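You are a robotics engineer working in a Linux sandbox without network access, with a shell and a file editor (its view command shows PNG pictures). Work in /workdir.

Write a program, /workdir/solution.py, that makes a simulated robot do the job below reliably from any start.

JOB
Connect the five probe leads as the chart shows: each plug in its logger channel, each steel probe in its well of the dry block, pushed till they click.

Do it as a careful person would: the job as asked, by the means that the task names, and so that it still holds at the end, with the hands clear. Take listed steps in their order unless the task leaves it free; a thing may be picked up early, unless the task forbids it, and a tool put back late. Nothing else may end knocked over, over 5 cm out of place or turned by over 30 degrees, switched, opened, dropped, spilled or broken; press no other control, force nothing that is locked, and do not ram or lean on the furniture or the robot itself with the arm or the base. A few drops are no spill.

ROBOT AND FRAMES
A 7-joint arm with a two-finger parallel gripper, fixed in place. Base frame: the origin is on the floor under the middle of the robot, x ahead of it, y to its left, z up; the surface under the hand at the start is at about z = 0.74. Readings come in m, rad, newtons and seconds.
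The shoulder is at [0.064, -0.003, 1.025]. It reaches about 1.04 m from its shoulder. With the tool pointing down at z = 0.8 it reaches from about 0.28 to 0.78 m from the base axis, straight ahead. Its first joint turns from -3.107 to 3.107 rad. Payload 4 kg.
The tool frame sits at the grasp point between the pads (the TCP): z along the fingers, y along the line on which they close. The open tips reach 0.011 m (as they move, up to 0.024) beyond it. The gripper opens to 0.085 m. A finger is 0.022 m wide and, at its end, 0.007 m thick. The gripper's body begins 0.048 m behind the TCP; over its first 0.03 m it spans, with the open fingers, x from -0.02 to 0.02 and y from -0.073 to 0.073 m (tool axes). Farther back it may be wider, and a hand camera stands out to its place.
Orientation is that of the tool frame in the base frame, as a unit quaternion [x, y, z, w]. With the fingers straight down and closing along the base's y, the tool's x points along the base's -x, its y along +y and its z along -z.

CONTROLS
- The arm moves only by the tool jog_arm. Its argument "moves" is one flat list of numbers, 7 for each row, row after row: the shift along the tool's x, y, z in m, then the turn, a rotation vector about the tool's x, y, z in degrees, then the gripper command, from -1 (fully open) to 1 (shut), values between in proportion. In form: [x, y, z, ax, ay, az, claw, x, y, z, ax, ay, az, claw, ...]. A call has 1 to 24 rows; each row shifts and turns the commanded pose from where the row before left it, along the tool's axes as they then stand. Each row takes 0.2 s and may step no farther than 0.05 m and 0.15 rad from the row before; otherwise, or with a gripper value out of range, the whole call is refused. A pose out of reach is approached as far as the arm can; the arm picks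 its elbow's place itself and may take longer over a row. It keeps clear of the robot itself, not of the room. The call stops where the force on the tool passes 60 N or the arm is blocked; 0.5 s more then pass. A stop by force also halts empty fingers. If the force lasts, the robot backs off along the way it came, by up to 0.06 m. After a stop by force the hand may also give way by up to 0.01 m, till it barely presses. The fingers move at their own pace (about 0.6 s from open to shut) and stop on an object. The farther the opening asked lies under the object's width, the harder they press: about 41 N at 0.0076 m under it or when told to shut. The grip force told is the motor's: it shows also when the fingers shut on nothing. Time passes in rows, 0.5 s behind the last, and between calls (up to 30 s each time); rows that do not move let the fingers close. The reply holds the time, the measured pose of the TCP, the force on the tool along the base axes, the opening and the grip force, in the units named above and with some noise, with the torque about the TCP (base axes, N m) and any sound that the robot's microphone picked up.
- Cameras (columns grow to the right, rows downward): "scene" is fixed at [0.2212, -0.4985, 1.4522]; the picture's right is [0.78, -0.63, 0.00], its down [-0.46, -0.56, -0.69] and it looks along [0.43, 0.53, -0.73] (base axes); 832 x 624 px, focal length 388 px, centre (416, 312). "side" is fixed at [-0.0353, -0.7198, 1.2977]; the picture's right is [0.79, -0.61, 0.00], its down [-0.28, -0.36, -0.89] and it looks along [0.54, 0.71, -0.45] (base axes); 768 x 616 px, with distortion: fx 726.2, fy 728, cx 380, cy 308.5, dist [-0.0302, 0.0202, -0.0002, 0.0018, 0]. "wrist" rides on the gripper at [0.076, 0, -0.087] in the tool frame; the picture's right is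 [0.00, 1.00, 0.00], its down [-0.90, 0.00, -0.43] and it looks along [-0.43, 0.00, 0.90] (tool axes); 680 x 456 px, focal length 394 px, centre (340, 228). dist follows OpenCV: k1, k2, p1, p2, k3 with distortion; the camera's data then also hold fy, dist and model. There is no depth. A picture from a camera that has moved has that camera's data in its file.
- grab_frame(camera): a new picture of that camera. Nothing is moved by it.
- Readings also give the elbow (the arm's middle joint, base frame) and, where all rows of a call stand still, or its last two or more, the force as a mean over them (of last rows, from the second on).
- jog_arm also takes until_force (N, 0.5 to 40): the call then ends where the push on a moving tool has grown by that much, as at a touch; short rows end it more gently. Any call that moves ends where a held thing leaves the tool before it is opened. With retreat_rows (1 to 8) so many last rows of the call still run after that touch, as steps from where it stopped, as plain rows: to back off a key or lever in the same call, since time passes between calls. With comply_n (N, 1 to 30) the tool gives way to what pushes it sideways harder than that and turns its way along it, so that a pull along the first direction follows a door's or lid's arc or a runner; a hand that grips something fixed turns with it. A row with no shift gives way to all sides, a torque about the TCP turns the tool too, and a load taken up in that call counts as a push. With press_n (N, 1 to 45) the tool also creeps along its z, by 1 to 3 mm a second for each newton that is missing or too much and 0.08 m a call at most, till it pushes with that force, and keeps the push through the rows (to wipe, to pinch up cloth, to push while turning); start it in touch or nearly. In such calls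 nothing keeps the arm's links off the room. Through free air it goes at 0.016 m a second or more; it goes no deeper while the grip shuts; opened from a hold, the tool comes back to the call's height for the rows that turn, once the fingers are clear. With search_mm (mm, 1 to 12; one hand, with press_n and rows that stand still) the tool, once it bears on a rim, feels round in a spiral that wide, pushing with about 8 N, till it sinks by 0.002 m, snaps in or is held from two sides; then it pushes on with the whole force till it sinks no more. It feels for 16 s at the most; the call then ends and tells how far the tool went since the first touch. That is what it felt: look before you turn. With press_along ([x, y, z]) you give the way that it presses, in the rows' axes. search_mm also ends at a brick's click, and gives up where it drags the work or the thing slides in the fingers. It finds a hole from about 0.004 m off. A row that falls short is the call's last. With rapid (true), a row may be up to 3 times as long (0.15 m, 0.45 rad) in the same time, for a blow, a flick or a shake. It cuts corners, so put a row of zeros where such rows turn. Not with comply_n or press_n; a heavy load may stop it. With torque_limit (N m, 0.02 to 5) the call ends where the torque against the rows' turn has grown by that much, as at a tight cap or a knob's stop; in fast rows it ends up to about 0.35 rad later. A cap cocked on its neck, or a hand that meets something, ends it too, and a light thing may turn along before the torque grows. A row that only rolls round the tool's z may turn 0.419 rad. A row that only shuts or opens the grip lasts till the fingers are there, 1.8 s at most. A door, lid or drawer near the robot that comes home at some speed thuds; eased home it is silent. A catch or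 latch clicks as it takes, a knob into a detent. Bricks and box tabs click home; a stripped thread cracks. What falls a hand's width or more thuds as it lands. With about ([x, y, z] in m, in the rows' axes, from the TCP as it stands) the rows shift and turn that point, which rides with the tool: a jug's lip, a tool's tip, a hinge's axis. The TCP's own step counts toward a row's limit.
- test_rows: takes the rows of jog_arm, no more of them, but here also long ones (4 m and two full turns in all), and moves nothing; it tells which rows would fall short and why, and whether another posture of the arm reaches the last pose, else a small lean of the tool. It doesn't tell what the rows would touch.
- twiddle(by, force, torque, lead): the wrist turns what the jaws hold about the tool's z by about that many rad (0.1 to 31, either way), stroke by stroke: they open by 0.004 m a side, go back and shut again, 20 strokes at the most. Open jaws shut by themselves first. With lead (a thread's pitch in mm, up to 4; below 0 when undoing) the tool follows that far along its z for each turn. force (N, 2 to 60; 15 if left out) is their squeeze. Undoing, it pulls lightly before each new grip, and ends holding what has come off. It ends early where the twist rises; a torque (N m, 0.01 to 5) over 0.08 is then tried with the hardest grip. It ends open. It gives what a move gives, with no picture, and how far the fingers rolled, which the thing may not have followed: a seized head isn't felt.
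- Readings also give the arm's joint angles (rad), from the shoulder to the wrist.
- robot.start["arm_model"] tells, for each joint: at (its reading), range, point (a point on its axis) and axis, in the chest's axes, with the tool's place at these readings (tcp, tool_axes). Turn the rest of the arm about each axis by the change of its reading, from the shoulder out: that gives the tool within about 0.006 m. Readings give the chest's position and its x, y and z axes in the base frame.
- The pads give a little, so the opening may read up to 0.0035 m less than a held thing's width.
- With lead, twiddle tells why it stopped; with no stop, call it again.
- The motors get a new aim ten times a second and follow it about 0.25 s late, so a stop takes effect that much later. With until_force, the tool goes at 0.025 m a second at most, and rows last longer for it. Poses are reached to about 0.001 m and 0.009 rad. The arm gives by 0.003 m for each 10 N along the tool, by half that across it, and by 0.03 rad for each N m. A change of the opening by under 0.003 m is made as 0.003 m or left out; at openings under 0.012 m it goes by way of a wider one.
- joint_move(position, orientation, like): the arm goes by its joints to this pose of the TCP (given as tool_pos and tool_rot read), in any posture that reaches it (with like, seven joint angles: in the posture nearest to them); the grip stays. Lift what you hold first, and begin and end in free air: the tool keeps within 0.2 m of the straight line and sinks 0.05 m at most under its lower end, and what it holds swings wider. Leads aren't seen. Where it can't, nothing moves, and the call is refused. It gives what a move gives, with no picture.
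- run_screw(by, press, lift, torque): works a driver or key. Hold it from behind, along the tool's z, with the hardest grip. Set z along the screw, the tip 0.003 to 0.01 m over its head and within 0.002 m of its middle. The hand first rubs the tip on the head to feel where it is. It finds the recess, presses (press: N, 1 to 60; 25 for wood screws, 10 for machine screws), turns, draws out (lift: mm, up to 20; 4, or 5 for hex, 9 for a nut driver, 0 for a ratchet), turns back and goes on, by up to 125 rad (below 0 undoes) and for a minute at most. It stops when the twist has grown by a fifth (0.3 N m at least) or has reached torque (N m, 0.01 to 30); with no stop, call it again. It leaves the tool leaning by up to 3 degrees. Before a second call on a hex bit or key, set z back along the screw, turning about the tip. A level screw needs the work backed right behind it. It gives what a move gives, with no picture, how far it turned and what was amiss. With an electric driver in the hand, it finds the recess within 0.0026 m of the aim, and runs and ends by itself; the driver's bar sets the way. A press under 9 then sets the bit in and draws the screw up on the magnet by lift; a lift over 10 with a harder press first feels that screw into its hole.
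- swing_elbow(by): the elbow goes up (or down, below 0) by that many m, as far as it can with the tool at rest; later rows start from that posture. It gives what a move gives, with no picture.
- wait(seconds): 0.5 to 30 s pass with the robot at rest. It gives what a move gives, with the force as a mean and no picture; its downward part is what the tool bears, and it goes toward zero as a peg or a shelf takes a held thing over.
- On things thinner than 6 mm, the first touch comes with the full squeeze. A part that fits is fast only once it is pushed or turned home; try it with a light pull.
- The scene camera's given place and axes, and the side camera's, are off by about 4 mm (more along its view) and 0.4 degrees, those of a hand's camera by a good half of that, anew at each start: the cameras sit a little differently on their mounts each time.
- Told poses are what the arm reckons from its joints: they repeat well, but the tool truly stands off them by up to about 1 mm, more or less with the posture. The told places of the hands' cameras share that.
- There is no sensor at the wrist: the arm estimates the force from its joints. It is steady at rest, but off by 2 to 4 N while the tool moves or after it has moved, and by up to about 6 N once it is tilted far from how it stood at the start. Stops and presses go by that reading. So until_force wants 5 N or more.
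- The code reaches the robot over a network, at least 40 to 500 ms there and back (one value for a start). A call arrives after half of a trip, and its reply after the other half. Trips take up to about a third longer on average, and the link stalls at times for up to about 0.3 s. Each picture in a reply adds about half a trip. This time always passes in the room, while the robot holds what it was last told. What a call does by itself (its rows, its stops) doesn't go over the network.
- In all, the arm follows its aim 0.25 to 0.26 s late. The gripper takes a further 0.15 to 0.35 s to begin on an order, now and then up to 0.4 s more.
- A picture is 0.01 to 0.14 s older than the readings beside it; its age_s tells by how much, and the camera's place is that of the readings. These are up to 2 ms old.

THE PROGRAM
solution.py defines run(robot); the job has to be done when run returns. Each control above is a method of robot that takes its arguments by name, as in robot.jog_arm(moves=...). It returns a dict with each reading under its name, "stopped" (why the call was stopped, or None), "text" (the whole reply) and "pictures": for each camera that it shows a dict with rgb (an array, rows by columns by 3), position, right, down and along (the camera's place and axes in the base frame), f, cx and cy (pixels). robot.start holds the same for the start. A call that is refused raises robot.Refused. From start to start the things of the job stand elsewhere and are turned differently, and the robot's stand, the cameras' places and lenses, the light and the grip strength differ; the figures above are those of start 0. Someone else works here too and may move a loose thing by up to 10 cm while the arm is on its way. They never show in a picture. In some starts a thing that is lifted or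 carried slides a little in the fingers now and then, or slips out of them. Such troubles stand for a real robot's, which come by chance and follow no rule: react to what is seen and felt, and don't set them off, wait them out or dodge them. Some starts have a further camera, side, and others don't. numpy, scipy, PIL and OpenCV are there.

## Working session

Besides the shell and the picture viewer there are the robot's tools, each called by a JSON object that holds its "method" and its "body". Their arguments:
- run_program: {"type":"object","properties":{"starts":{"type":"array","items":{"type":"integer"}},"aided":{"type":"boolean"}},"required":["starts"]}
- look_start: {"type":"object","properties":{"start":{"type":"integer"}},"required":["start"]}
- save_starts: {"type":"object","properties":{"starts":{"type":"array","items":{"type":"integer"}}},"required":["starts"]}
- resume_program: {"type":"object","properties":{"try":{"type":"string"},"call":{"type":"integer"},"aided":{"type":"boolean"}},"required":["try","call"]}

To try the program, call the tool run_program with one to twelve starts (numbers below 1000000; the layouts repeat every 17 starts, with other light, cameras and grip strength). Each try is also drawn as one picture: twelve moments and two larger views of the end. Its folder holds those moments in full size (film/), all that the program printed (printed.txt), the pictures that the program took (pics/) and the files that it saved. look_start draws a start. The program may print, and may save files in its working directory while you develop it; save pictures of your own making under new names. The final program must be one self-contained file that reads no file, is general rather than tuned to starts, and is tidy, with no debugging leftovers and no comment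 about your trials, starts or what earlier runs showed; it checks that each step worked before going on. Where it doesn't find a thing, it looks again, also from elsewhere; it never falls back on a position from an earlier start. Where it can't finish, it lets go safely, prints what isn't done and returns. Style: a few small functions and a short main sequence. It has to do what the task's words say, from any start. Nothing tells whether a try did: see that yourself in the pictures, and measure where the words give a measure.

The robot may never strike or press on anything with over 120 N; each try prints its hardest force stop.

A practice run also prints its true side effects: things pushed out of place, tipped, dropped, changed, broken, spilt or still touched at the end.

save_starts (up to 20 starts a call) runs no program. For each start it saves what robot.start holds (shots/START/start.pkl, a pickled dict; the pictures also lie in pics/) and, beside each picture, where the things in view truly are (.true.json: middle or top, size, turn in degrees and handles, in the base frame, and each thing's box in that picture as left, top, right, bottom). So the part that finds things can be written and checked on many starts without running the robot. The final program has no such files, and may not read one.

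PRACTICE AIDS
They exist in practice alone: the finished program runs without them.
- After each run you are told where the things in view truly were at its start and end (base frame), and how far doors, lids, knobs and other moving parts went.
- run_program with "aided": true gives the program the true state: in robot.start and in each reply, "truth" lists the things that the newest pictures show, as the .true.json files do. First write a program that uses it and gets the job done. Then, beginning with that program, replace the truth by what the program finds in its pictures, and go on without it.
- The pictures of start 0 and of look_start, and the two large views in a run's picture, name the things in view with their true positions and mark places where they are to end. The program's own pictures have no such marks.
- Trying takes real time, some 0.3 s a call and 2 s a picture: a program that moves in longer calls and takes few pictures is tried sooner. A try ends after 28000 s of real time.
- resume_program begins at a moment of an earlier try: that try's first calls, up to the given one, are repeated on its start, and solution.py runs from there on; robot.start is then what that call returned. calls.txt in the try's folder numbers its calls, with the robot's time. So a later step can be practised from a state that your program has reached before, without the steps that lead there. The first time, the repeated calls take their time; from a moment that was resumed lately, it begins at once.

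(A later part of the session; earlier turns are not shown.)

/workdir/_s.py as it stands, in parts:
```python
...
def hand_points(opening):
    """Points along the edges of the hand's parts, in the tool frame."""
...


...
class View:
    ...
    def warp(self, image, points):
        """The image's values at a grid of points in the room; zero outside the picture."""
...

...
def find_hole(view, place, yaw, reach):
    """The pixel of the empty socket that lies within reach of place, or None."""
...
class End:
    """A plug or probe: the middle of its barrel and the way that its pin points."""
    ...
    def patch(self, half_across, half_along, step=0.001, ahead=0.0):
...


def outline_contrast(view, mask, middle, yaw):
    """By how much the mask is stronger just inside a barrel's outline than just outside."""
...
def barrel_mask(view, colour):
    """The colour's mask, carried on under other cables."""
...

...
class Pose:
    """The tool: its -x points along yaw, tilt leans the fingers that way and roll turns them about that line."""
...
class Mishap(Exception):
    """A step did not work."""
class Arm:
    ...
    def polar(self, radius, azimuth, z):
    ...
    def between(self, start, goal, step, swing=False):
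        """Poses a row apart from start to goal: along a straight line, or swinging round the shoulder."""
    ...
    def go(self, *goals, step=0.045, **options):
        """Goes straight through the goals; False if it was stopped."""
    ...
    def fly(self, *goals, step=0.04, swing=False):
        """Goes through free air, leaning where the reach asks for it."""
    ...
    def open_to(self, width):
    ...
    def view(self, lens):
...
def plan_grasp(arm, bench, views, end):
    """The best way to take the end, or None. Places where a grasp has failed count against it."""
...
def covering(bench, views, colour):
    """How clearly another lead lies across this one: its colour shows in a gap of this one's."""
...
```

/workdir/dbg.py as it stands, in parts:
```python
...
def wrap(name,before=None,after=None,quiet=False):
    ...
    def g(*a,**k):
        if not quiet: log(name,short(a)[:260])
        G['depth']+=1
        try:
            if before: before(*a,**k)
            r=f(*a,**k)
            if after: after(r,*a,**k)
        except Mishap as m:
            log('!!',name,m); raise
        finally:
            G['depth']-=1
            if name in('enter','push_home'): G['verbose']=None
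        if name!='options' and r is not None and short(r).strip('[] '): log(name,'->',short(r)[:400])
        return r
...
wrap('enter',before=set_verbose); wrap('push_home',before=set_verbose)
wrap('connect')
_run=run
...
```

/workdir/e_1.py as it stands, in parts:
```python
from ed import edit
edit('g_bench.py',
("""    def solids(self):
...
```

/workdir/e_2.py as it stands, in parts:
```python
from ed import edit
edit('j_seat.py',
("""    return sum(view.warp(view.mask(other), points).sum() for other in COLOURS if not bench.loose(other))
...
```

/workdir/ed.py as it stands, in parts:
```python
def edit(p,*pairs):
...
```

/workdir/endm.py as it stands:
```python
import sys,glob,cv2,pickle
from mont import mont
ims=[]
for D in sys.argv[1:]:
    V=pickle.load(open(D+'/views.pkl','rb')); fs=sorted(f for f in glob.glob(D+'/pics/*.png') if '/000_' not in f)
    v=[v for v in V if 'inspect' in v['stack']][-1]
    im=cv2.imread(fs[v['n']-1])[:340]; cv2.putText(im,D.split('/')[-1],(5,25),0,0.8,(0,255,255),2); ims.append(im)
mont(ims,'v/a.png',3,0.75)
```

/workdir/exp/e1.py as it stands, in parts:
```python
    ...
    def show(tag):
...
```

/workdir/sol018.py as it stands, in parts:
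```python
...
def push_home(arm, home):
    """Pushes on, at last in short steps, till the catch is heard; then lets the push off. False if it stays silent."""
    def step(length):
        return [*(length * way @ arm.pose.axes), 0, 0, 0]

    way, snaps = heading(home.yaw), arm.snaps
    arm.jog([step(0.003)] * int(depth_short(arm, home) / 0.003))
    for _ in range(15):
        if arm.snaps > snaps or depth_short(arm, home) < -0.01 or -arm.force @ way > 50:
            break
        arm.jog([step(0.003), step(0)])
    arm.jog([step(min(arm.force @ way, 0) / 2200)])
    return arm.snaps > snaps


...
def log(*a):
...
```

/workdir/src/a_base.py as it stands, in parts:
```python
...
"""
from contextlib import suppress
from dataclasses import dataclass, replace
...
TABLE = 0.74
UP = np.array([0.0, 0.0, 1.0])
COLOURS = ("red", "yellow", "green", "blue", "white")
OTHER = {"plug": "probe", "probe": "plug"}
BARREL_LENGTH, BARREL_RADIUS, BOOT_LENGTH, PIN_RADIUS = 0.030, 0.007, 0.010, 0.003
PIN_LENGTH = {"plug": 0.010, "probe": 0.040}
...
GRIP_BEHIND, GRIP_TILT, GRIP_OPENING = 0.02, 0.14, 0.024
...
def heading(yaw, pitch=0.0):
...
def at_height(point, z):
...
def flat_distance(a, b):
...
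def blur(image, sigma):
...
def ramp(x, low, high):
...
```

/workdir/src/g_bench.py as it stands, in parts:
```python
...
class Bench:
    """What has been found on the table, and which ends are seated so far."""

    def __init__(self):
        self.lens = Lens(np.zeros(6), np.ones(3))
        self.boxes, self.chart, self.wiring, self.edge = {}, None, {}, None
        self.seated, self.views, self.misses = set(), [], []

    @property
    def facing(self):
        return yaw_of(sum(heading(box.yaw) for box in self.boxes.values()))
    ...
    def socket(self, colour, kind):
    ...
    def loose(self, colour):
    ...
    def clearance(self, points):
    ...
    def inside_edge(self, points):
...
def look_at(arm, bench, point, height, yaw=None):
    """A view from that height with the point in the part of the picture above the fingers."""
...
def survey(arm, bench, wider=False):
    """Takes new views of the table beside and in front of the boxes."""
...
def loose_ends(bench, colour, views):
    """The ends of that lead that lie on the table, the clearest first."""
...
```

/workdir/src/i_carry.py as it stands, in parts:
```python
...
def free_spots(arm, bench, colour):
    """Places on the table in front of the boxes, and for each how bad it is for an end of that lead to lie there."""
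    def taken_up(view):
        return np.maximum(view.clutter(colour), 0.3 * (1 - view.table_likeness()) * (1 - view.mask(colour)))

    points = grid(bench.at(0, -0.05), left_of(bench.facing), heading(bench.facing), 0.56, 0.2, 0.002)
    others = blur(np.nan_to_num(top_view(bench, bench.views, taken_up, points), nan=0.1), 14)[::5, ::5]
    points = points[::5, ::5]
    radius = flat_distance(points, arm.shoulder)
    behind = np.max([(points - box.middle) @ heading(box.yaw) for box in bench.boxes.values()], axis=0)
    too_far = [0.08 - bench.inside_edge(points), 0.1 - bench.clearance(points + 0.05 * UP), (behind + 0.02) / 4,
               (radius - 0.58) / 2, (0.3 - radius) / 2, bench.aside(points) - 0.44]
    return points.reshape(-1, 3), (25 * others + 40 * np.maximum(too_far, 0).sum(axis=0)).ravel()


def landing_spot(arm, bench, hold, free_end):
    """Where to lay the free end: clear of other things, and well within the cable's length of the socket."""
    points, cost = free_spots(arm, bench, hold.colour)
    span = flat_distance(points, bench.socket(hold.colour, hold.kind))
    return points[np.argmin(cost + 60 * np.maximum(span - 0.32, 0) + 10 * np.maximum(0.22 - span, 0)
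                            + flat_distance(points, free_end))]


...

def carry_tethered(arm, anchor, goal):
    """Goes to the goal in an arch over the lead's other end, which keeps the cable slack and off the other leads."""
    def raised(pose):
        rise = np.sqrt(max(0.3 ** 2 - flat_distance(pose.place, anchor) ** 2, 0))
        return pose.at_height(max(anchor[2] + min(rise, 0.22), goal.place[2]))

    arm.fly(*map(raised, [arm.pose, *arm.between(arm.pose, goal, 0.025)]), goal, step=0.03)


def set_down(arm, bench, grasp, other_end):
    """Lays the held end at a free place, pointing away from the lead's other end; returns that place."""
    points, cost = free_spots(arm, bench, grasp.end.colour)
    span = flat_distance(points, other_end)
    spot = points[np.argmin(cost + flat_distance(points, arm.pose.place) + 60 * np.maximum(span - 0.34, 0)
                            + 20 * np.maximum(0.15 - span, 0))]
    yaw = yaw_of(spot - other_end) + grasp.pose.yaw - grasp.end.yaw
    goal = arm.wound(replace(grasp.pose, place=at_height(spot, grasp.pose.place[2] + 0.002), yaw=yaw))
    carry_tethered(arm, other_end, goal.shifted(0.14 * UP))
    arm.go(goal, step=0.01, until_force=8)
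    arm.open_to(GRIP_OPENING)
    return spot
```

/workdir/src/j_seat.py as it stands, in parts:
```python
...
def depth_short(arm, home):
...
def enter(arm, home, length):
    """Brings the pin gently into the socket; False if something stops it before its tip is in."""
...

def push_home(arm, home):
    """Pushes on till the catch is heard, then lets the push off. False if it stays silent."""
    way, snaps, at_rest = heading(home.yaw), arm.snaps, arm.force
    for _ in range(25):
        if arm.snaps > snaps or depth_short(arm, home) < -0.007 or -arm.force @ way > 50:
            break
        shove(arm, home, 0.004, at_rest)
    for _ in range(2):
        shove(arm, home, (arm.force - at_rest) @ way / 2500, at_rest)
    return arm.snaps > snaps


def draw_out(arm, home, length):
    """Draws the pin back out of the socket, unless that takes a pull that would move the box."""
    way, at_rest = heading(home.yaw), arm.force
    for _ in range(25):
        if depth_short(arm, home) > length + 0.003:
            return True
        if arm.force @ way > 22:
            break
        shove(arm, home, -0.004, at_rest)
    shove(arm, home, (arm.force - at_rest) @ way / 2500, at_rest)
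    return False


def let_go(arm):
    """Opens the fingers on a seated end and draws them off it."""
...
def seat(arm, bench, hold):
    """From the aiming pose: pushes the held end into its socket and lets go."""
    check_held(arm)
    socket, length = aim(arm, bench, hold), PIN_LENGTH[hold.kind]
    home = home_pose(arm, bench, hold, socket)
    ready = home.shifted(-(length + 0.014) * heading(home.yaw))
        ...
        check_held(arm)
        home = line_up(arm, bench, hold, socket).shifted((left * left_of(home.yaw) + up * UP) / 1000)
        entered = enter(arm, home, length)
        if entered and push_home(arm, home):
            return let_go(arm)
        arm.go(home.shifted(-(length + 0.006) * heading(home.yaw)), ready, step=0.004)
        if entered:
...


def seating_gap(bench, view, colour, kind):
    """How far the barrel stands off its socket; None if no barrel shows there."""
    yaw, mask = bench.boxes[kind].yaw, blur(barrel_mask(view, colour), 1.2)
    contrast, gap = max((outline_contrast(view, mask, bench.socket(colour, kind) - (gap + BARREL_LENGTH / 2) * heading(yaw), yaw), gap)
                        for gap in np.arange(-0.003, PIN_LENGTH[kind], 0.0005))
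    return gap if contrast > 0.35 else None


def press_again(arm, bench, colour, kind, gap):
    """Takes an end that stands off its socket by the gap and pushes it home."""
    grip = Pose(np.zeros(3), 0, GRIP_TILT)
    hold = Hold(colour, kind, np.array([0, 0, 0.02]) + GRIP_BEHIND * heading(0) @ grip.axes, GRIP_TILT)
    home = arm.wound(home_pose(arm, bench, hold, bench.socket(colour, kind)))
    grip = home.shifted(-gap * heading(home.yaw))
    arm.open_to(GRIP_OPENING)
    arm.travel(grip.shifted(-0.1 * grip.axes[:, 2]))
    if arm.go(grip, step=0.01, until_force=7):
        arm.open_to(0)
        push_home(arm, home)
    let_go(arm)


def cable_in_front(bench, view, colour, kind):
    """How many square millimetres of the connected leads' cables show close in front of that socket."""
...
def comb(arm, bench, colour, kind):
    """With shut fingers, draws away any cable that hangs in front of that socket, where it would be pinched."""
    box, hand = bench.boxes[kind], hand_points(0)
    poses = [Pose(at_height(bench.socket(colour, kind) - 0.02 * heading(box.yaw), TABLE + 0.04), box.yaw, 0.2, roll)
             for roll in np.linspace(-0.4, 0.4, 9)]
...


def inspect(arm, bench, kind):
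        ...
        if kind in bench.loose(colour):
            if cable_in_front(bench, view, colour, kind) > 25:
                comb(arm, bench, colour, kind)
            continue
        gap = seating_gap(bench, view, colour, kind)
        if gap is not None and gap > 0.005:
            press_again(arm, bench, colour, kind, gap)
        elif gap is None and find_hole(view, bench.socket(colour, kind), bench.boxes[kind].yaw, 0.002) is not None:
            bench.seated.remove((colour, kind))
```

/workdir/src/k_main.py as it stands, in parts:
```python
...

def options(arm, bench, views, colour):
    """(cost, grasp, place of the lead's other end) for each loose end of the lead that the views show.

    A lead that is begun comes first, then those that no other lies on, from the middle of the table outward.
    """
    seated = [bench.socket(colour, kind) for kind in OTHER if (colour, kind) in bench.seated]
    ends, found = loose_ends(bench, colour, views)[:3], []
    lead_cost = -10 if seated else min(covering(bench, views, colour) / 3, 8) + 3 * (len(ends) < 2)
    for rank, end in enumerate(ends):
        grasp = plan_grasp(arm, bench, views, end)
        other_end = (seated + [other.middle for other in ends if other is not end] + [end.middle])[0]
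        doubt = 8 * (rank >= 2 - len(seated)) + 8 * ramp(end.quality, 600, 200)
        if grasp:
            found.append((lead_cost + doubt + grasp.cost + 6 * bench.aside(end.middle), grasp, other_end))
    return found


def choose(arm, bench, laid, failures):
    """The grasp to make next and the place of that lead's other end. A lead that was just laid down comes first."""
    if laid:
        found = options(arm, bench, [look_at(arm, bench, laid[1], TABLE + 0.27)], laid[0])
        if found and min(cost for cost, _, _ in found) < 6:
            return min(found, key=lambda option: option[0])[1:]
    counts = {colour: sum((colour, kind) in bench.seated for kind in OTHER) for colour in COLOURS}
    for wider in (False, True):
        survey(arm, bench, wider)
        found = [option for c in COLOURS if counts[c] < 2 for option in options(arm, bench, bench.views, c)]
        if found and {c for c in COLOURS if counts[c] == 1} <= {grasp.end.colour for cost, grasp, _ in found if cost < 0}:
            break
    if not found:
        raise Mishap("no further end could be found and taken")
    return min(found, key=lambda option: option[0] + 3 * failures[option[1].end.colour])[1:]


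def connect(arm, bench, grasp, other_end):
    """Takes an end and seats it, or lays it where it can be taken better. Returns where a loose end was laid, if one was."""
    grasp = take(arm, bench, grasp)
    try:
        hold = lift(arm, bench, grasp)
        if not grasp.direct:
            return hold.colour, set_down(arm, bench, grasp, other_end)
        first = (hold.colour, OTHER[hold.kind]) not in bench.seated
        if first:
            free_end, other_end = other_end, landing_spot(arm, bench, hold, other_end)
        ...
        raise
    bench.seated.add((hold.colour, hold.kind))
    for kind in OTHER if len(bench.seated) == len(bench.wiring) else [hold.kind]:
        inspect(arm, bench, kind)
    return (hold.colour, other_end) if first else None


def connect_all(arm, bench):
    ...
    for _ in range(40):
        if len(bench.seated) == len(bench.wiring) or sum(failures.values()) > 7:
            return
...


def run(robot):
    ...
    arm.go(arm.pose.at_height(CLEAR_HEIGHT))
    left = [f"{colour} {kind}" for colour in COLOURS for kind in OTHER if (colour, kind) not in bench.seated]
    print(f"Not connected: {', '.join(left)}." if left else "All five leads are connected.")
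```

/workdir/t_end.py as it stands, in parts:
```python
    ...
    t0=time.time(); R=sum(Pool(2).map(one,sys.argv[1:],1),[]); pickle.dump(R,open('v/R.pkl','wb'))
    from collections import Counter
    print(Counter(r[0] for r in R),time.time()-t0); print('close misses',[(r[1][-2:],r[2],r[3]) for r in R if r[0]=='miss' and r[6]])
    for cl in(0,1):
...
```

View /workdir/v/a.png

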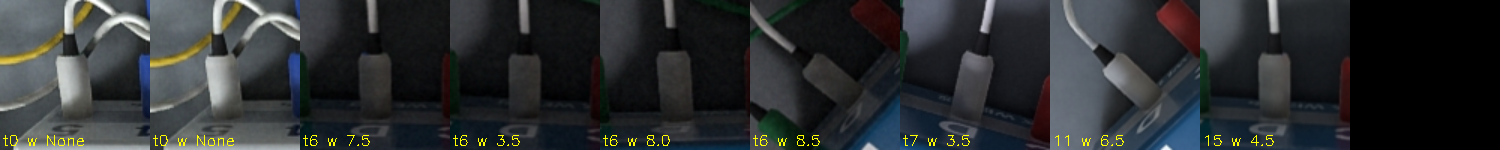

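```bash
cd /workdir && cat > e_3.py <<'EOF'
from ed import edit
edit('j_seat.py',
(("def seating_gap(","def press_again("),'''def seating_gap(bench, view, colour, kind):
    """How far the barrel stands off its socket; None if no barrel shows there."""
    yaw, mask = bench.boxes[kind].yaw, blur(barrel_mask(view, colour), 1.2)

    def middle(gap):
        return bench.socket(colour, kind) - (gap + BARREL_LENGTH / 2) * heading(yaw)

    def fit(gap):
        rear = End(colour, middle(gap) + 0.003 * UP, yaw).patch(0.001, 0.007, ahead=-BARREL_LENGTH / 2)
        light = np.log(view.warp(view.rgb, rear).max(axis=2) + 10)
        return outline_contrast(view, mask, middle(gap), yaw) + 0.4 * (light[9:].mean() - light[:6].mean())

    gap = max(np.arange(-0.003, PIN_LENGTH[kind], 0.0005), key=fit)
    return gap if outline_contrast(view, mask, middle(gap), yaw) > 0.35 else None


'''),
(("        if entered and push_home(arm, home):","def seating_gap("),'''        clicked = entered and push_home(arm, home)
        if clicked or not draw_out(arm, home, length):
            bench.seated[hold.colour, hold.kind] = clicked
            return let_go(arm)
        arm.go(ready, step=0.004)
        if entered:
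            break
    bench.suspects.add((hold.colour, hold.kind))
    raise Mishap(f"the {hold.colour} {hold.kind} did not click into its socket")


'''),
('''    """From the aiming pose: pushes the held end into its socket and lets go."""
''','''    """From the aiming pose: pushes the held end into its socket and lets go. One that sticks part way is left there."""
'''),
("""        if arm.force @ way > 22:
""","""        if (arm.force - at_rest) @ way > 18:
"""),
("""    way, at_rest = heading(home.yaw), arm.force
    for _ in range(25):
        if depth_short(arm, home) > length + 0.003:
""","""    way = heading(home.yaw)
    for _ in range(25):
        if depth_short(arm, home) > length + 0.003:
"""),
("def draw_out(arm, home, length):","def draw_out(arm, home, length, at_rest):"),
("def push_home(arm, home):","def push_home(arm, home, at_rest):"),
("    way, snaps, at_rest = heading(home.yaw), arm.snaps, arm.force\n","    way, snaps = heading(home.yaw), arm.snaps\n"),
("""        entered = enter(arm, home, length)
        clicked = entered and push_home(arm, home)
        if clicked or not draw_out(arm, home, length):
""","""        at_rest = arm.force
        entered = enter(arm, home, length)
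        clicked = entered and push_home(arm, home, at_rest)
        if clicked or not draw_out(arm, home, length, at_rest):
"""),
("""        arm.open_to(0)
        push_home(arm, home)
""","""        at_rest = arm.force
        arm.open_to(0)
        bench.seated[colour, kind] |= push_home(arm, home, at_rest)
"""),
("""            if cable_in_front(bench, view, colour, kind) > 25:
                comb(arm, bench, colour, kind)
            continue
        gap = seating_gap(bench, view, colour, kind)
        if gap is not None and gap > 0.005:
            press_again(arm, bench, colour, kind, gap)
        elif gap is None and find_hole(view, bench.socket(colour, kind), bench.boxes[kind].yaw, 0.002) is not None:
            bench.seated.remove((colour, kind))
""","""            if (colour, kind) in bench.suspects or cable_in_front(bench, view, colour, kind) > 25 * 3 ** bench.tries[colour, kind]:
                comb(arm, bench, colour, kind)
            continue
        gap = seating_gap(bench, view, colour, kind)
        if gap is None and find_hole(view, bench.socket(colour, kind), bench.boxes[kind].yaw, 0.002) is not None:
            del bench.seated[colour, kind]
        elif ((gap or 0) > 0.004 or not bench.seated[colour, kind]) and bench.presses[colour, kind] < 2:
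            press_again(arm, bench, colour, kind, max(gap or 0, 0))
"""),
("25 * 3 ** bench.tries[colour, kind]","25 * 3 ** bench.combings[colour, kind]"),
("""    box, hand = bench.boxes[kind], hand_points(0)
""","""    bench.suspects.discard((colour, kind))
    bench.combings[colour, kind] += 1
    box, hand = bench.boxes[kind], hand_points(0)
"""),
("""    grip = Pose(np.zeros(3), 0, GRIP_TILT)
""","""    bench.presses[colour, kind] += 1
    grip = Pose(np.zeros(3), 0, GRIP_TILT)
"""),
)
edit('a_base.py',("from contextlib","from collections import Counter\nfrom contextlib"))
edit('g_bench.py',
('''    """What has been found on the table, and which ends are seated so far."""
''','''    """What has been found on the table, and for each end that is in its socket whether it has clicked."""
'''),
("""        self.seated, self.views, self.misses = set(), [], []
""","""        self.seated, self.views, self.misses = {}, [], []
        self.suspects, self.combings, self.presses = set(), Counter(), Counter()
"""))
edit('i_carry.py',
("""    too_far = [0.08 - bench.inside_edge(points), 0.1 - bench.clearance(points + 0.05 * UP), (behind + 0.02) / 4,
               (radius - 0.58) / 2, (0.3 - radius) / 2, bench.aside(points) - 0.44]
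""","""    too_far = [0.08 - bench.inside_edge(points), (0.14 - bench.inside_edge(points)) / 3, (behind + 0.01) / 4,
               0.1 - bench.clearance(points + 0.05 * UP), (radius - 0.58) / 2, (0.3 - radius) / 2, bench.aside(points) - 0.44]
"""),
("60 * np.maximum(span - 0.32, 0) + 10 * np.maximum(0.22 - span, 0)","60 * np.maximum(span - 0.34, 0) + 10 * np.maximum(0.26 - span, 0)"),
(("def carry_tethered(","def set_down("),'''def carry_tethered(arm, anchor, goal):
    """Goes to the goal in a high bow round the near side of the lead's other end, so that the cable stays off the boxes."""
    def raised(pose):
        rise = np.sqrt(max(0.32 ** 2 - flat_distance(pose.place, anchor) ** 2, 0))
        return pose.at_height(max(anchor[2] + min(rise, 0.23), goal.place[2]))

    def bowed(pose):
        azimuth, radius = arm.azimuth(pose.place), flat_distance(anchor, arm.shoulder)
        bow = np.sqrt(max(0.21 ** 2 - (radius * (azimuth - arm.azimuth(anchor))) ** 2, 0))
        if bow and flat_distance(pose.place, arm.shoulder) > max(radius - bow, 0.26):
            pose = replace(pose, place=arm.polar(max(radius - bow, 0.26), azimuth, pose.place[2]))
        return raised(pose)

    arm.fly(raised(arm.pose), *map(bowed, arm.between(arm.pose, goal, 0.025)), goal, step=0.03)


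'''))
edit('k_main.py',
(("def options(","def connect("),'''def options(arm, bench, views, colour):
    """(cost, grasp, place of the lead's other end) for each loose end of the lead that the views show."""
    seated = [bench.socket(colour, kind) for kind in OTHER if (colour, kind) in bench.seated]
    ends, found = loose_ends(bench, colour, views)[:3], []
    for rank, end in enumerate(ends):
        grasp = plan_grasp(arm, bench, views, end)
        other_end = (seated + [other.middle for other in ends if other is not end] + [end.middle])[0]
        doubt = 8 * (rank >= 2 - len(seated)) + 8 * ramp(end.quality, 600, 200) + 3 * (len(seated + ends) < 2)
        if grasp:
            found.append((doubt + grasp.cost, grasp, other_end))
    return found


def lateness(bench, end):
    """A lead that is begun comes first, then one that lies before the sockets, then those that no other lies on."""
    if len(bench.loose(end.colour)) == 1:
        return -10
    aside = bench.aside(end.middle)
    return 6 * aside + 7 * ramp(aside, 0.21, 0.28) + min(covering(bench, bench.views, end.colour) / 10, 5)


def choose(arm, bench, laid, failures):
    """The grasp to make next and the place of that lead's other end. A lead that was just laid down comes first."""
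    if laid:
        found = options(arm, bench, [look_at(arm, bench, laid[1], TABLE + 0.27)], laid[0])
        if found and min(cost for cost, _, _ in found) < 7:
            return min(found, key=lambda option: option[0])[1:]
    begun = {colour for colour in COLOURS if len(bench.loose(colour)) == 1}
    for wider in (False, True):
        survey(arm, bench, wider)
        found = [option for colour in COLOURS if bench.loose(colour) for option in options(arm, bench, bench.views, colour)]
        if found and begun <= {grasp.end.colour for cost, grasp, _ in found if cost < 8}:
            break
    if not found:
        raise Mishap("no further end could be found and taken")
    return min(found, key=lambda option: option[0] + lateness(bench, option[1].end) + 3 * failures[option[1].end.colour])[1:]


'''),
("""    bench.seated.add((hold.colour, hold.kind))
    for kind in OTHER if len(bench.seated) == len(bench.wiring) else [hold.kind]:
""","""    for kind in [hold.kind] if first else [hold.kind, OTHER[hold.kind]]:
"""),
("""        first = (hold.colour, OTHER[hold.kind]) not in bench.seated
""","""        first = len(bench.loose(hold.colour)) == 2
"""),
("sum(failures.values()) > 7","sum(failures.values()) > 9"),
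("if (colour, kind) not in bench.seated]\n    print","if not bench.seated.get((colour, kind))]\n    print"),
)
EOF
python3 e_3.py; python3 t_gap.py runs/018_start{0,1,6,7,9,11,13,14,15,16}; sed -n '/^def enter/,/^def let_go/p' src/j_seat.py
```

```text
('blue', 'plug') 65 none 0 [-1.5 -1.  -1.   0.   0. ]
('blue', 'probe') 51 none 0 [-0.5 -0.5  0.   0.5  1. ]
('green', 'plug') 43 none 0 [-1.  -1.  -1.  -0.5  0. ]
('green', 'probe') 44 none 0 [-1.5  -1.5  -0.5   0.85  1.5 ]
('red', 'plug') 42 none 0 [-1.5 -1.  -0.5  0.   1. ]
('red', 'probe') 41 none 0 [-1.  -1.  -0.5  1.   2. ]
('white', 'plug') 22 none 2 [-1.5 -1.5 -1.5 -0.5  0. ]
('white', 'probe') 31 none 1 [-1.   -0.05  0.5   1.55  2.5 ]
('yellow', 'plug') 54 none 0 [-1.  -0.5 -0.5  0.5  1. ]
('yellow', 'probe') 56 none 0 [-1.5 -1.  -1.   1.   1.5]
def enter(arm, home, length):
    """Brings the pin gently into the socket; False if something stops it before its tip is in."""
    way, inside = heading(home.yaw), min(length / 2, 0.011)
    if not arm.go(home.shifted(-(length + 0.006) * way), step=0.005, until_force=9):
        return False
    arm.settle(home.shifted(-(length + 0.005) * way))
    return arm.go(home.shifted((inside - length) * way), step=0.002, until_force=6) or length - depth_short(arm, home) > inside - 0.003


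def shove(arm, home, length, at_rest):
    """A step along the socket that also gives way to any force across it and keeps the tool straight, lest the pin bind."""
    way, axes, force = heading(home.yaw), arm.pose.axes, arm.force - at_rest
    shift = length * way + 0.0003 * (force - (force @ way) * way)
    arm.jog([[*shift @ axes, *0.6 * Rotation.from_matrix(axes.T @ home.axes).as_rotvec(degrees=True)], np.zeros(6)])


def push_home(arm, home, at_rest):
    """Pushes on till the catch is heard, then lets the push off. False if it stays silent."""
    way, snaps = heading(home.yaw), arm.snaps
    for _ in range(25):
        if arm.snaps > snaps or depth_short(arm, home) < -0.007 or -arm.force @ way > 50:
            break
        shove(arm, home, 0.004, at_rest)
    for _ in range(2):
        shove(arm, home, (arm.force - at_rest) @ way / 2500, at_rest)
    return arm.snaps > snaps


def draw_out(arm, home, length, at_rest):
    """Draws the pin back out of the socket, unless that takes a pull that would move the box."""
    way = heading(home.yaw)
    for _ in range(25):
        if depth_short(arm, home) > length + 0.003:
            return True
        if (arm.force - at_rest) @ way > 18:
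            break
        shove(arm, home, -0.004, at_rest)
    shove(arm, home, (arm.force - at_rest) @ way / 2500, at_rest)
    return False


def let_go(arm):
```

```bash
cd /workdir && cat > e_4.py <<'EOF'
from ed import edit
edit('j_seat.py',
("def shove(arm, home, length, at_rest):","def shove(arm, home, length, at_rest=0):"),
("def push_home(arm, home, at_rest):","def push_home(arm, home):"),
("    way, snaps = heading(home.yaw), arm.snaps\n","    way, snaps, at_rest = heading(home.yaw), arm.snaps, arm.force\n"),
("def draw_out(arm, home, length, at_rest):","def draw_out(arm, home, length):"),
("""        if (arm.force - at_rest) @ way > 18:
            break
        shove(arm, home, -0.004, at_rest)
    shove(arm, home, (arm.force - at_rest) @ way / 2500, at_rest)
""","""        if arm.force @ way > 19:
            break
        shove(arm, home, -0.003)
    shove(arm, home, arm.force @ way / 2500)
"""),
("""    for _ in range(25):
        if depth_short(arm, home) > length""","""    for _ in range(30):
        if depth_short(arm, home) > length"""),
("""        at_rest = arm.force
        entered""","""        entered"""),
("push_home(arm, home, at_rest)","push_home(arm, home)"),
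("draw_out(arm, home, length, at_rest)","draw_out(arm, home, length)"),
("""        at_rest = arm.force
        arm.open_to(0)
""","""        arm.open_to(0)
"""))
s=open('dbg.py').read()
s=s.replace("if name in('enter','push_home'): G","if name in('enter','push_home','draw_out'): G")
s=s.replace("wrap('connect')","wrap('draw_out',before=set_verbose); wrap('comb')\nwrap('cable_in_front',quiet=True)\nwrap('connect')")
s=s.replace("if name!='options' and r is not None","if name!='options' and not(name=='cable_in_front' and r<10) and r is not None")
open('dbg.py','w').write(s)
EOF
python3 e_4.py; python3 build.py dbg.py; python3 -c "import ast;ast.parse(open('solution.py').read())"; python3 -m pyflakes solution.py 2>/dev/null | head; cp solution.py sol023.py
```

```text
(no output)
```

{"method": "run_program", "body": {"starts": [0,3,6,9,12,13], "aided": true}}

```text
start 0: the program ran to its end; ended at 934 s after 531 calls; force stops 0; side effects: none; picture: runs/023_start0/film.png
truly, at the start (base frame, m): red lead middle [0.407, 0.29, 0.761]; red plug middle [0.341, 0.211, 0.747], turned -68.0 degrees; red probe middle [0.342, 0.169, 0.747], turned -68.0 degrees; yellow lead middle [0.568, -0.25, 0.743]; yellow plug middle [0.442, -0.216, 0.747], turned -96.0 degrees; yellow probe middle [0.422, -0.254, 0.747], turned -96.0 degrees; green lead middle [0.565, 0.433, 0.743]; green plug middle [0.448, 0.491, 0.747], turned -107.0 degrees; green probe middle [0.422, 0.457, 0.747], turned -107.0 degrees; blue lead middle [0.64, -0.376, 0.743]; blue plug middle [0.511, -0.353, 0.747], turned -91.0 degrees; blue probe middle [0.495, -0.393, 0.747], turned -91.0 degrees; white lead middle [0.452, 0.444, 0.748]; white plug middle [0.343, 0.381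, 0.747], turned -58.0 degrees; white probe middle [0.351, 0.339, 0.747], turned -58.0 degrees; probe logger middle [0.453, 0.155, 0.783], turned -89.0 degrees
truly, at the end (base frame, m): red lead middle [0.344, 0.075, 0.759]; red plug middle [0.386, 0.233, 0.782], turned 93.0 degrees; red probe middle [0.443, -0.078, 0.782], turned 91.0 degrees; yellow lead middle [0.31, 0.088, 0.757]; yellow plug middle [0.386, 0.193, 0.782], turned -89.0 degrees; yellow probe middle [0.442, 0.002, 0.782], turned 91.0 degrees; green lead middle [0.363, 0.011, 0.776]; green plug middle [0.388, 0.154, 0.782], turned 91.0 degrees; green probe middle [0.444, -0.159, 0.782], turned 92.0 degrees; blue lead middle [0.305, 0.02, 0.76]; blue plug middle [0.389, 0.114, 0.782], turned -89.0 degrees; blue probe middle [0.443, -0.038, 0.782], turned 91.0 degrees; white lead middle [0.316, -0.028, 0.756]; white plug middle [0.39, 0.073, 0.782], turned 93.0 degrees; white probe middle [0.444, -0.118, 0.782], turned 91.0 degrees; probe logger middle [0.454, 0.155, 0.783], turned -89.0 degrees
All five leads are connected.
wl:None calls 531 pics 112 t 933.4 real 1798 cpu 75

start 3: the program ran to its end; ended at 936 s after 568 calls; force stops 0; side effects: none; picture: runs/023_start3/film.png
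truly, at the start (base frame, m): red lead middle [0.326, 0.441, 0.744]; red plug middle [0.29, 0.352, 0.747], turned -57.0 degrees; red probe middle [0.299, 0.311, 0.747], turned -57.0 degrees; yellow lead middle [0.849, 0.26, 0.743]; yellow plug middle [0.73, 0.206, 0.747], turned -57.0 degrees; yellow probe middle [0.739, 0.164, 0.747], turned -57.0 degrees; green lead middle [0.267, 0.526, 0.743]; green plug middle [0.16, 0.451, 0.747], turned -46.0 degrees; green probe middle [0.177, 0.411, 0.747], turned -46.0 degrees; blue lead middle [0.904, 0.157, 0.743]; blue plug middle [0.777, 0.126, 0.747], turned -67.0 degrees; blue probe middle [0.778, 0.083, 0.747], turned -67.0 degrees; white lead middle [0.215, 0.701, 0.743]; white plug middle [0.165, 0.581, 0.747], turned -14.0 degrees; white probe middle [0.2, 0.556, 0.747], turned -14.0 degrees; probe logger middle [0.44, 0.438, 0.783], turned -47.0 degrees
truly, at the end (base frame, m): red lead middle [0.382, 0.299, 0.759]; red plug middle [0.337, 0.451, 0.782], turned -46.0 degrees; red probe middle [0.507, 0.199, 0.782], turned 121.0 degrees; yellow lead middle [0.338, 0.276, 0.76]; yellow plug middle [0.365, 0.422, 0.782], turned 98.0 degrees; yellow probe middle [0.466, 0.267, 0.782], turned 121.0 degrees; green lead middle [0.399, 0.232, 0.756]; green plug middle [0.392, 0.393, 0.782], turned -47.0 degrees; green probe middle [0.548, 0.13, 0.782], turned 121.0 degrees; blue lead middle [0.355, 0.25, 0.763]; blue plug middle [0.42, 0.364, 0.782], turned 134.0 degrees; blue probe middle [0.487, 0.233, 0.782], turned -59.0 degrees; white lead middle [0.379, 0.197, 0.763]; white plug middle [0.448, 0.335, 0.782], turned -47.0 degrees; white probe middle [0.528, 0.164, 0.782], turned 121.0 degrees; probe logger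 middle [0.44, 0.438, 0.783], turned -47.0 degrees
Trying again: the arm was stopped on its way (stopped in row 6: the held thing left the tool; the commanded pose is now the measured one).
All five leads are connected.
 calls 568 pics 122 t 936.2 real 1726 cpu 82

start 6: the program ran to its end; ended at 919 s after 544 calls; force stops 0; side effects: none; picture: runs/023_start6/film.png
truly, at the start (base frame, m): red lead middle [0.349, 0.428, 0.743]; red plug middle [0.272, 0.346, 0.747], turned -63.0 degrees; red probe middle [0.277, 0.303, 0.747], turned -63.0 degrees; yellow lead middle [0.704, 0.061, 0.743]; yellow plug middle [0.595, -0.012, 0.747], turned -48.0 degrees; yellow probe middle [0.61, -0.052, 0.747], turned -48.0 degrees; green lead middle [0.355, 0.631, 0.744]; green plug middle [0.222, 0.628, 0.747], turned -82.0 degrees; green probe middle [0.218, 0.588, 0.747], turned -78.0 degrees; blue lead middle [0.914, 0.072, 0.743]; blue plug middle [0.788, 0.036, 0.747], turned -65.0 degrees; blue probe middle [0.791, -0.007, 0.747], turned -65.0 degrees; white lead middle [0.312, 0.547, 0.743]; white plug middle [0.204, 0.472, 0.747], turned -44.0 degrees; white probe middle [0.222, 0.433, 0.747], turned -44.0 degrees
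truly, at the end (base frame, m): red lead middle [0.355, 0.191, 0.755]; red plug middle [0.353, 0.373, 0.782], turned -44.0 degrees; red probe middle [0.516, 0.121, 0.782], turned 126.0 degrees; yellow lead middle [0.321, 0.205, 0.758]; yellow plug middle [0.381, 0.346, 0.782], turned -44.0 degrees; yellow probe middle [0.468, 0.185, 0.782], turned 127.0 degrees; green lead middle [0.411, 0.131, 0.769]; green plug middle [0.41, 0.317, 0.782], turned 137.0 degrees; green probe middle [0.564, 0.057, 0.782], turned 126.0 degrees; blue lead middle [0.428, 0.184, 0.774]; blue plug middle [0.438, 0.289, 0.782], turned 136.0 degrees; blue probe middle [0.492, 0.153, 0.782], turned -54.0 degrees; white lead middle [0.401, 0.141, 0.775]; white plug middle [0.467, 0.262, 0.782], turned -44.0 degrees; white probe middle [0.54, 0.089, 0.782], turned 126.0 degrees; probe logger middle [0.455, 0.364, 0.783], turned -44.0 degrees
All five leads are connected.
 calls 544 pics 116 t 919.3 real 1818 cpu 77

start 9: the program ran to its end; ended at 1350 s after 638 calls; force stops 0; side effects: none; picture: runs/023_start9/film.png
truly, at the start (base frame, m): red lead middle [0.212, 0.521, 0.743]; red plug middle [0.183, 0.397, 0.747], turned -12.0 degrees; red probe middle [0.219, 0.374, 0.747], turned -12.0 degrees; yellow lead middle [0.582, 0.214, 0.743]; yellow plug middle [0.467, 0.147, 0.747], turned -32.0 degrees; yellow probe middle [0.493, 0.112, 0.747], turned -32.0 degrees; green lead middle [0.119, 0.722, 0.743]; green plug middle [0.034, 0.623, 0.747], turned -32.0 degrees; green probe middle [0.06, 0.589, 0.747], turned -32.0 degrees; blue lead middle [0.761, 0.225, 0.743]; blue plug middle [0.676, 0.126, 0.747], turned -32.0 degrees; blue probe middle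 [0.702, 0.092, 0.747], turned -32.0 degrees; white lead middle [0.317, 0.744, 0.743]; white plug middle [0.194, 0.702, 0.747], turned -62.0 degrees; white probe middle [0.199, 0.659, 0.747], turned -62.0 degrees; probe logger middle [0.352, 0.494, 0.783], turned -44.0 degrees
truly, at the end (base frame, m): red lead middle [0.3, 0.346, 0.761]; red plug middle [0.249, 0.502, 0.781], turned -43.0 degrees; red probe middle [0.461, 0.274, 0.782], turned 126.0 degrees; yellow lead middle [0.31, 0.33, 0.768]; yellow plug middle [0.277, 0.475, 0.782], turned -46.0 degrees; yellow probe middle [0.413, 0.339, 0.782], turned 126.0 degrees; green lead middle [0.355, 0.284, 0.769]; green plug middle [0.306, 0.447, 0.782], turned -44.0 degrees; green probe middle [0.509, 0.21, 0.782], turned 126.0 degrees; blue lead middle [0.301, 0.292, 0.755]; blue plug middle [0.335, 0.419, 0.782], turned 136.0 degrees; blue probe middle [0.437, 0.306, 0.782], turned 126.0 degrees; white lead middle [0.344, 0.249, 0.765]; white plug middle [0.363, 0.391, 0.782], turned -44.0 degrees; white probe middle [0.485, 0.243, 0.782], turned 126.0 degrees; dry block middle [0.502, 0.305, 0.791], turned -54.0 degrees
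Trying again: the arm fell short of its goal.
Trying again: the arm was stopped on its way (stopped in row 5: the held thing left the tool; the commanded pose is now the measured one).
All five leads are connected.
 calls 638 pics 140 t 1349.5 real 2191 cpu 91

start 12: the program ran to its end; ended at 1070 s after 601 calls; force stops 0; side effects: none; picture: runs/023_start12/film.png
truly, at the start (base frame, m): red lead middle [0.278, 0.539, 0.745]; red plug middle [0.235, 0.45, 0.747], turned -49.0 degrees; red probe middle [0.25, 0.41, 0.747], turned -49.0 degrees; yellow lead middle [0.662, 0.154, 0.743]; yellow plug middle [0.541, 0.105, 0.747], turned -60.0 degrees; yellow probe middle [0.547, 0.063, 0.747], turned -60.0 degrees; green lead middle [0.21, 0.749, 0.743]; green plug middle [0.112, 0.663, 0.747], turned -39.0 degrees; green probe middle [0.133, 0.625, 0.747], turned -39.0 degrees; blue lead middle [0.744, 0.183, 0.744]; blue plug middle [0.643, 0.103, 0.747], turned -47.0 degrees; blue probe middle [0.662, 0.061, 0.747], turned -42.0 degrees; white lead middle [0.38, 0.713, 0.743]; white plug middle [0.255, 0.676, 0.747], turned -64.0 degrees; white probe middle [0.259, 0.633, 0.747], turned -64.0 degrees; probe logger middle [0.383, 0.436, 0.783], turned -46.0 degrees
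truly, at the end (base frame, m): red lead middle [0.359, 0.321, 0.766]; red plug middle [0.28, 0.448, 0.782], turned 134.0 degrees; red probe middle [0.51, 0.248, 0.782], turned 136.0 degrees; yellow lead middle [0.309, 0.302, 0.755]; yellow plug middle [0.308, 0.419, 0.783], turned 136.0 degrees; yellow probe middle [0.453, 0.304, 0.782], turned 136.0 degrees; green lead middle [0.392, 0.233, 0.767]; green plug middle [0.336, 0.39, 0.782], turned 134.0 degrees; green probe middle [0.567, 0.192, 0.782], turned 136.0 degrees; blue lead middle [0.342, 0.239, 0.754]; blue plug middle [0.363, 0.361, 0.782], turned 134.0 degrees; blue probe middle [0.482, 0.276, 0.782], turned 136.0 degrees; white lead middle [0.391, 0.198, 0.758]; white plug middle [0.391, 0.333, 0.782], turned -46.0 degrees; white probe middle [0.539, 0.22, 0.782], turned 136.0 degrees; dry block middle [0.545, 0.284, 0.791], turned -44.0 degrees
Trying again: an end of the red lead cannot be taken where it was seen.
All five leads are connected.
 calls 601 pics 120 t 1070.4 real 1908 cpu 83

start 13: the program ran to its end; ended at 1198 s after 600 calls; force stops 0; side effects: none; picture: runs/023_start13/film.png
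truly, at the start (base frame, m): red lead middle [0.473, 0.13, 0.743]; red plug middle [0.349, 0.092, 0.747], turned -65.0 degrees; red probe middle [0.352, 0.049, 0.747], turned -65.0 degrees; yellow lead middle [0.457, -0.282, 0.812]; yellow plug middle [0.379, -0.28, 0.747], turned -79.0 degrees; yellow probe middle [0.372, -0.322, 0.747], turned -79.0 degrees; green lead middle [0.487, 0.33, 0.743]; green plug middle [0.359, 0.355, 0.747], turned -92.0 degrees; green probe middle [0.342, 0.316, 0.747], turned -92.0 degrees; blue lead middle [0.48, -0.4, 0.743]; blue plug middle [0.351, -0.38, 0.747], turned -90.0 degrees; blue probe middle [0.336, -0.42, 0.747], turned -90.0 degrees; white lead middle [0.472, 0.197, 0.743]; white plug middle [0.366, 0.218, 0.747], turned -125.0 degrees; white probe middle [0.331, 0.194, 0.747], turned -125.0 degrees; dry block middle [0.513, -0.229, 0.791], turned -81.0 degrees
truly, at the end (base frame, m): red lead middle [0.362, -0.1, 0.765]; red plug middle [0.414, 0.072, 0.782], turned 93.0 degrees; red probe middle [0.463, -0.237, 0.782], turned -80.0 degrees; yellow lead middle [0.31, -0.076, 0.755]; yellow plug middle [0.416, 0.032, 0.782], turned 106.0 degrees; yellow probe middle [0.45, -0.158, 0.782], turned 98.0 degrees; green lead middle [0.356, -0.17, 0.764]; green plug middle [0.419, -0.008, 0.782], turned 93.0 degrees; green probe middle [0.476, -0.316, 0.782], turned 99.0 degrees; blue lead middle [0.323, -0.137, 0.768]; blue plug middle [0.421, -0.048, 0.782], turned 93.0 degrees; blue probe middle [0.457, -0.198, 0.782], turned 99.0 degrees; white lead middle [0.358, -0.229, 0.759]; white plug middle [0.423, -0.088, 0.782], turned 93.0 degrees; white probe middle [0.47, -0.277, 0.782], turned 99.0 degrees;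 dry block middle [0.513, -0.229, 0.791], turned -81.0 degrees
Trying again: the fingers met something above the blue lead.
Trying again: the fingers met something above the blue lead.
All five leads are connected.
wl:-2.0 calls 600 pics 134 t 1197.7 real 2023 cpu 87
```

```bash
cd /workdir; python3 endm.py runs/023_start*; cat > sumr.sh <<'EOF'
# sumr.sh RUNS : notable events
for D in "$@"; do echo "== $D"; grep -E "!! connect|!! choose|comb \[|press_again \[|draw_out ->|set_down ->|thud|WRONG|box moved|enter -> False|push_home -> False|Traceback|stopped in row.*(passed|blocked)|survey \[ *True" $D/log.txt | sed -E 's/ +/ /g; s/the commanded pose.*//' | cut -c1-${W:-130}; done
EOF
bash sumr.sh runs/023_start*
```

```text
== runs/023_start0
 49 109.7 set_down -> [0.3506 0.4764 0.74 ]
== runs/023_start12
 40 86.0 !! connect an end of the red lead cannot be taken where it was seen
 141 252.4 comb [ yellow probe]
 148 269.4 comb [ blue probe]
 158 289.3 comb [ green plug]
 166 314.7 comb [ blue plug]
 173 331.1 comb [ white plug]
 233 434.9 comb [ green plug]
 240 451.8 comb [ blue plug]
 289 536.1 comb [ white plug]
 367 681.9 set_down -> [0.1864 0.5357 0.74 ]
== runs/023_start13
 52 145.3 set_down -> [ 0.4062 -0.4794 0.74 ]
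 177 389.6 enter -> False
 179 392.1 draw_out -> True
 258 530.8 !! connect the fingers met something above the blue lead
 493 1002.1 !! connect the fingers met something above the blue lead
== runs/023_start3
 243 416.7 set_down -> [0.6371 0.0118 0.74 ]
 299 514.4 !! connect the arm was stopped on its way (stopped in row 6: the held thing left the tool; 
 476 792.1 set_down -> [0.6382 0.0115 0.74 ]
== runs/023_start6
 425 747.4 set_down -> [ 0.6339 -0.0414 0.74 ]
 460 810.7 enter -> False
 462 812.9 draw_out -> True
 498 866.7 enter -> False
 501 869.8 draw_out -> True
 508 877.0 enter -> False
 511 880.1 draw_out -> True
 515 884.9 enter -> False
 517 887.0 draw_out -> True
== runs/023_start9
 146 328.3 set_down -> [0.6291 0.0454 0.74 ]
 316 671.3 . jog_arm [0.1698, 0.3658, 0.9831] [-0.3, 0.1, -0.1] ['heard: thud']
 316 671.3 set_down -> [0.1483 0.5683 0.74 ]
 316 671.3 !! connect the arm fell short of its goal
 356 772.4 !! connect the arm was stopped on its way (stopped in row 5: the held thing left the tool; 
 388 842.1 set_down -> [0.155 0.5742 0.74 ]
```

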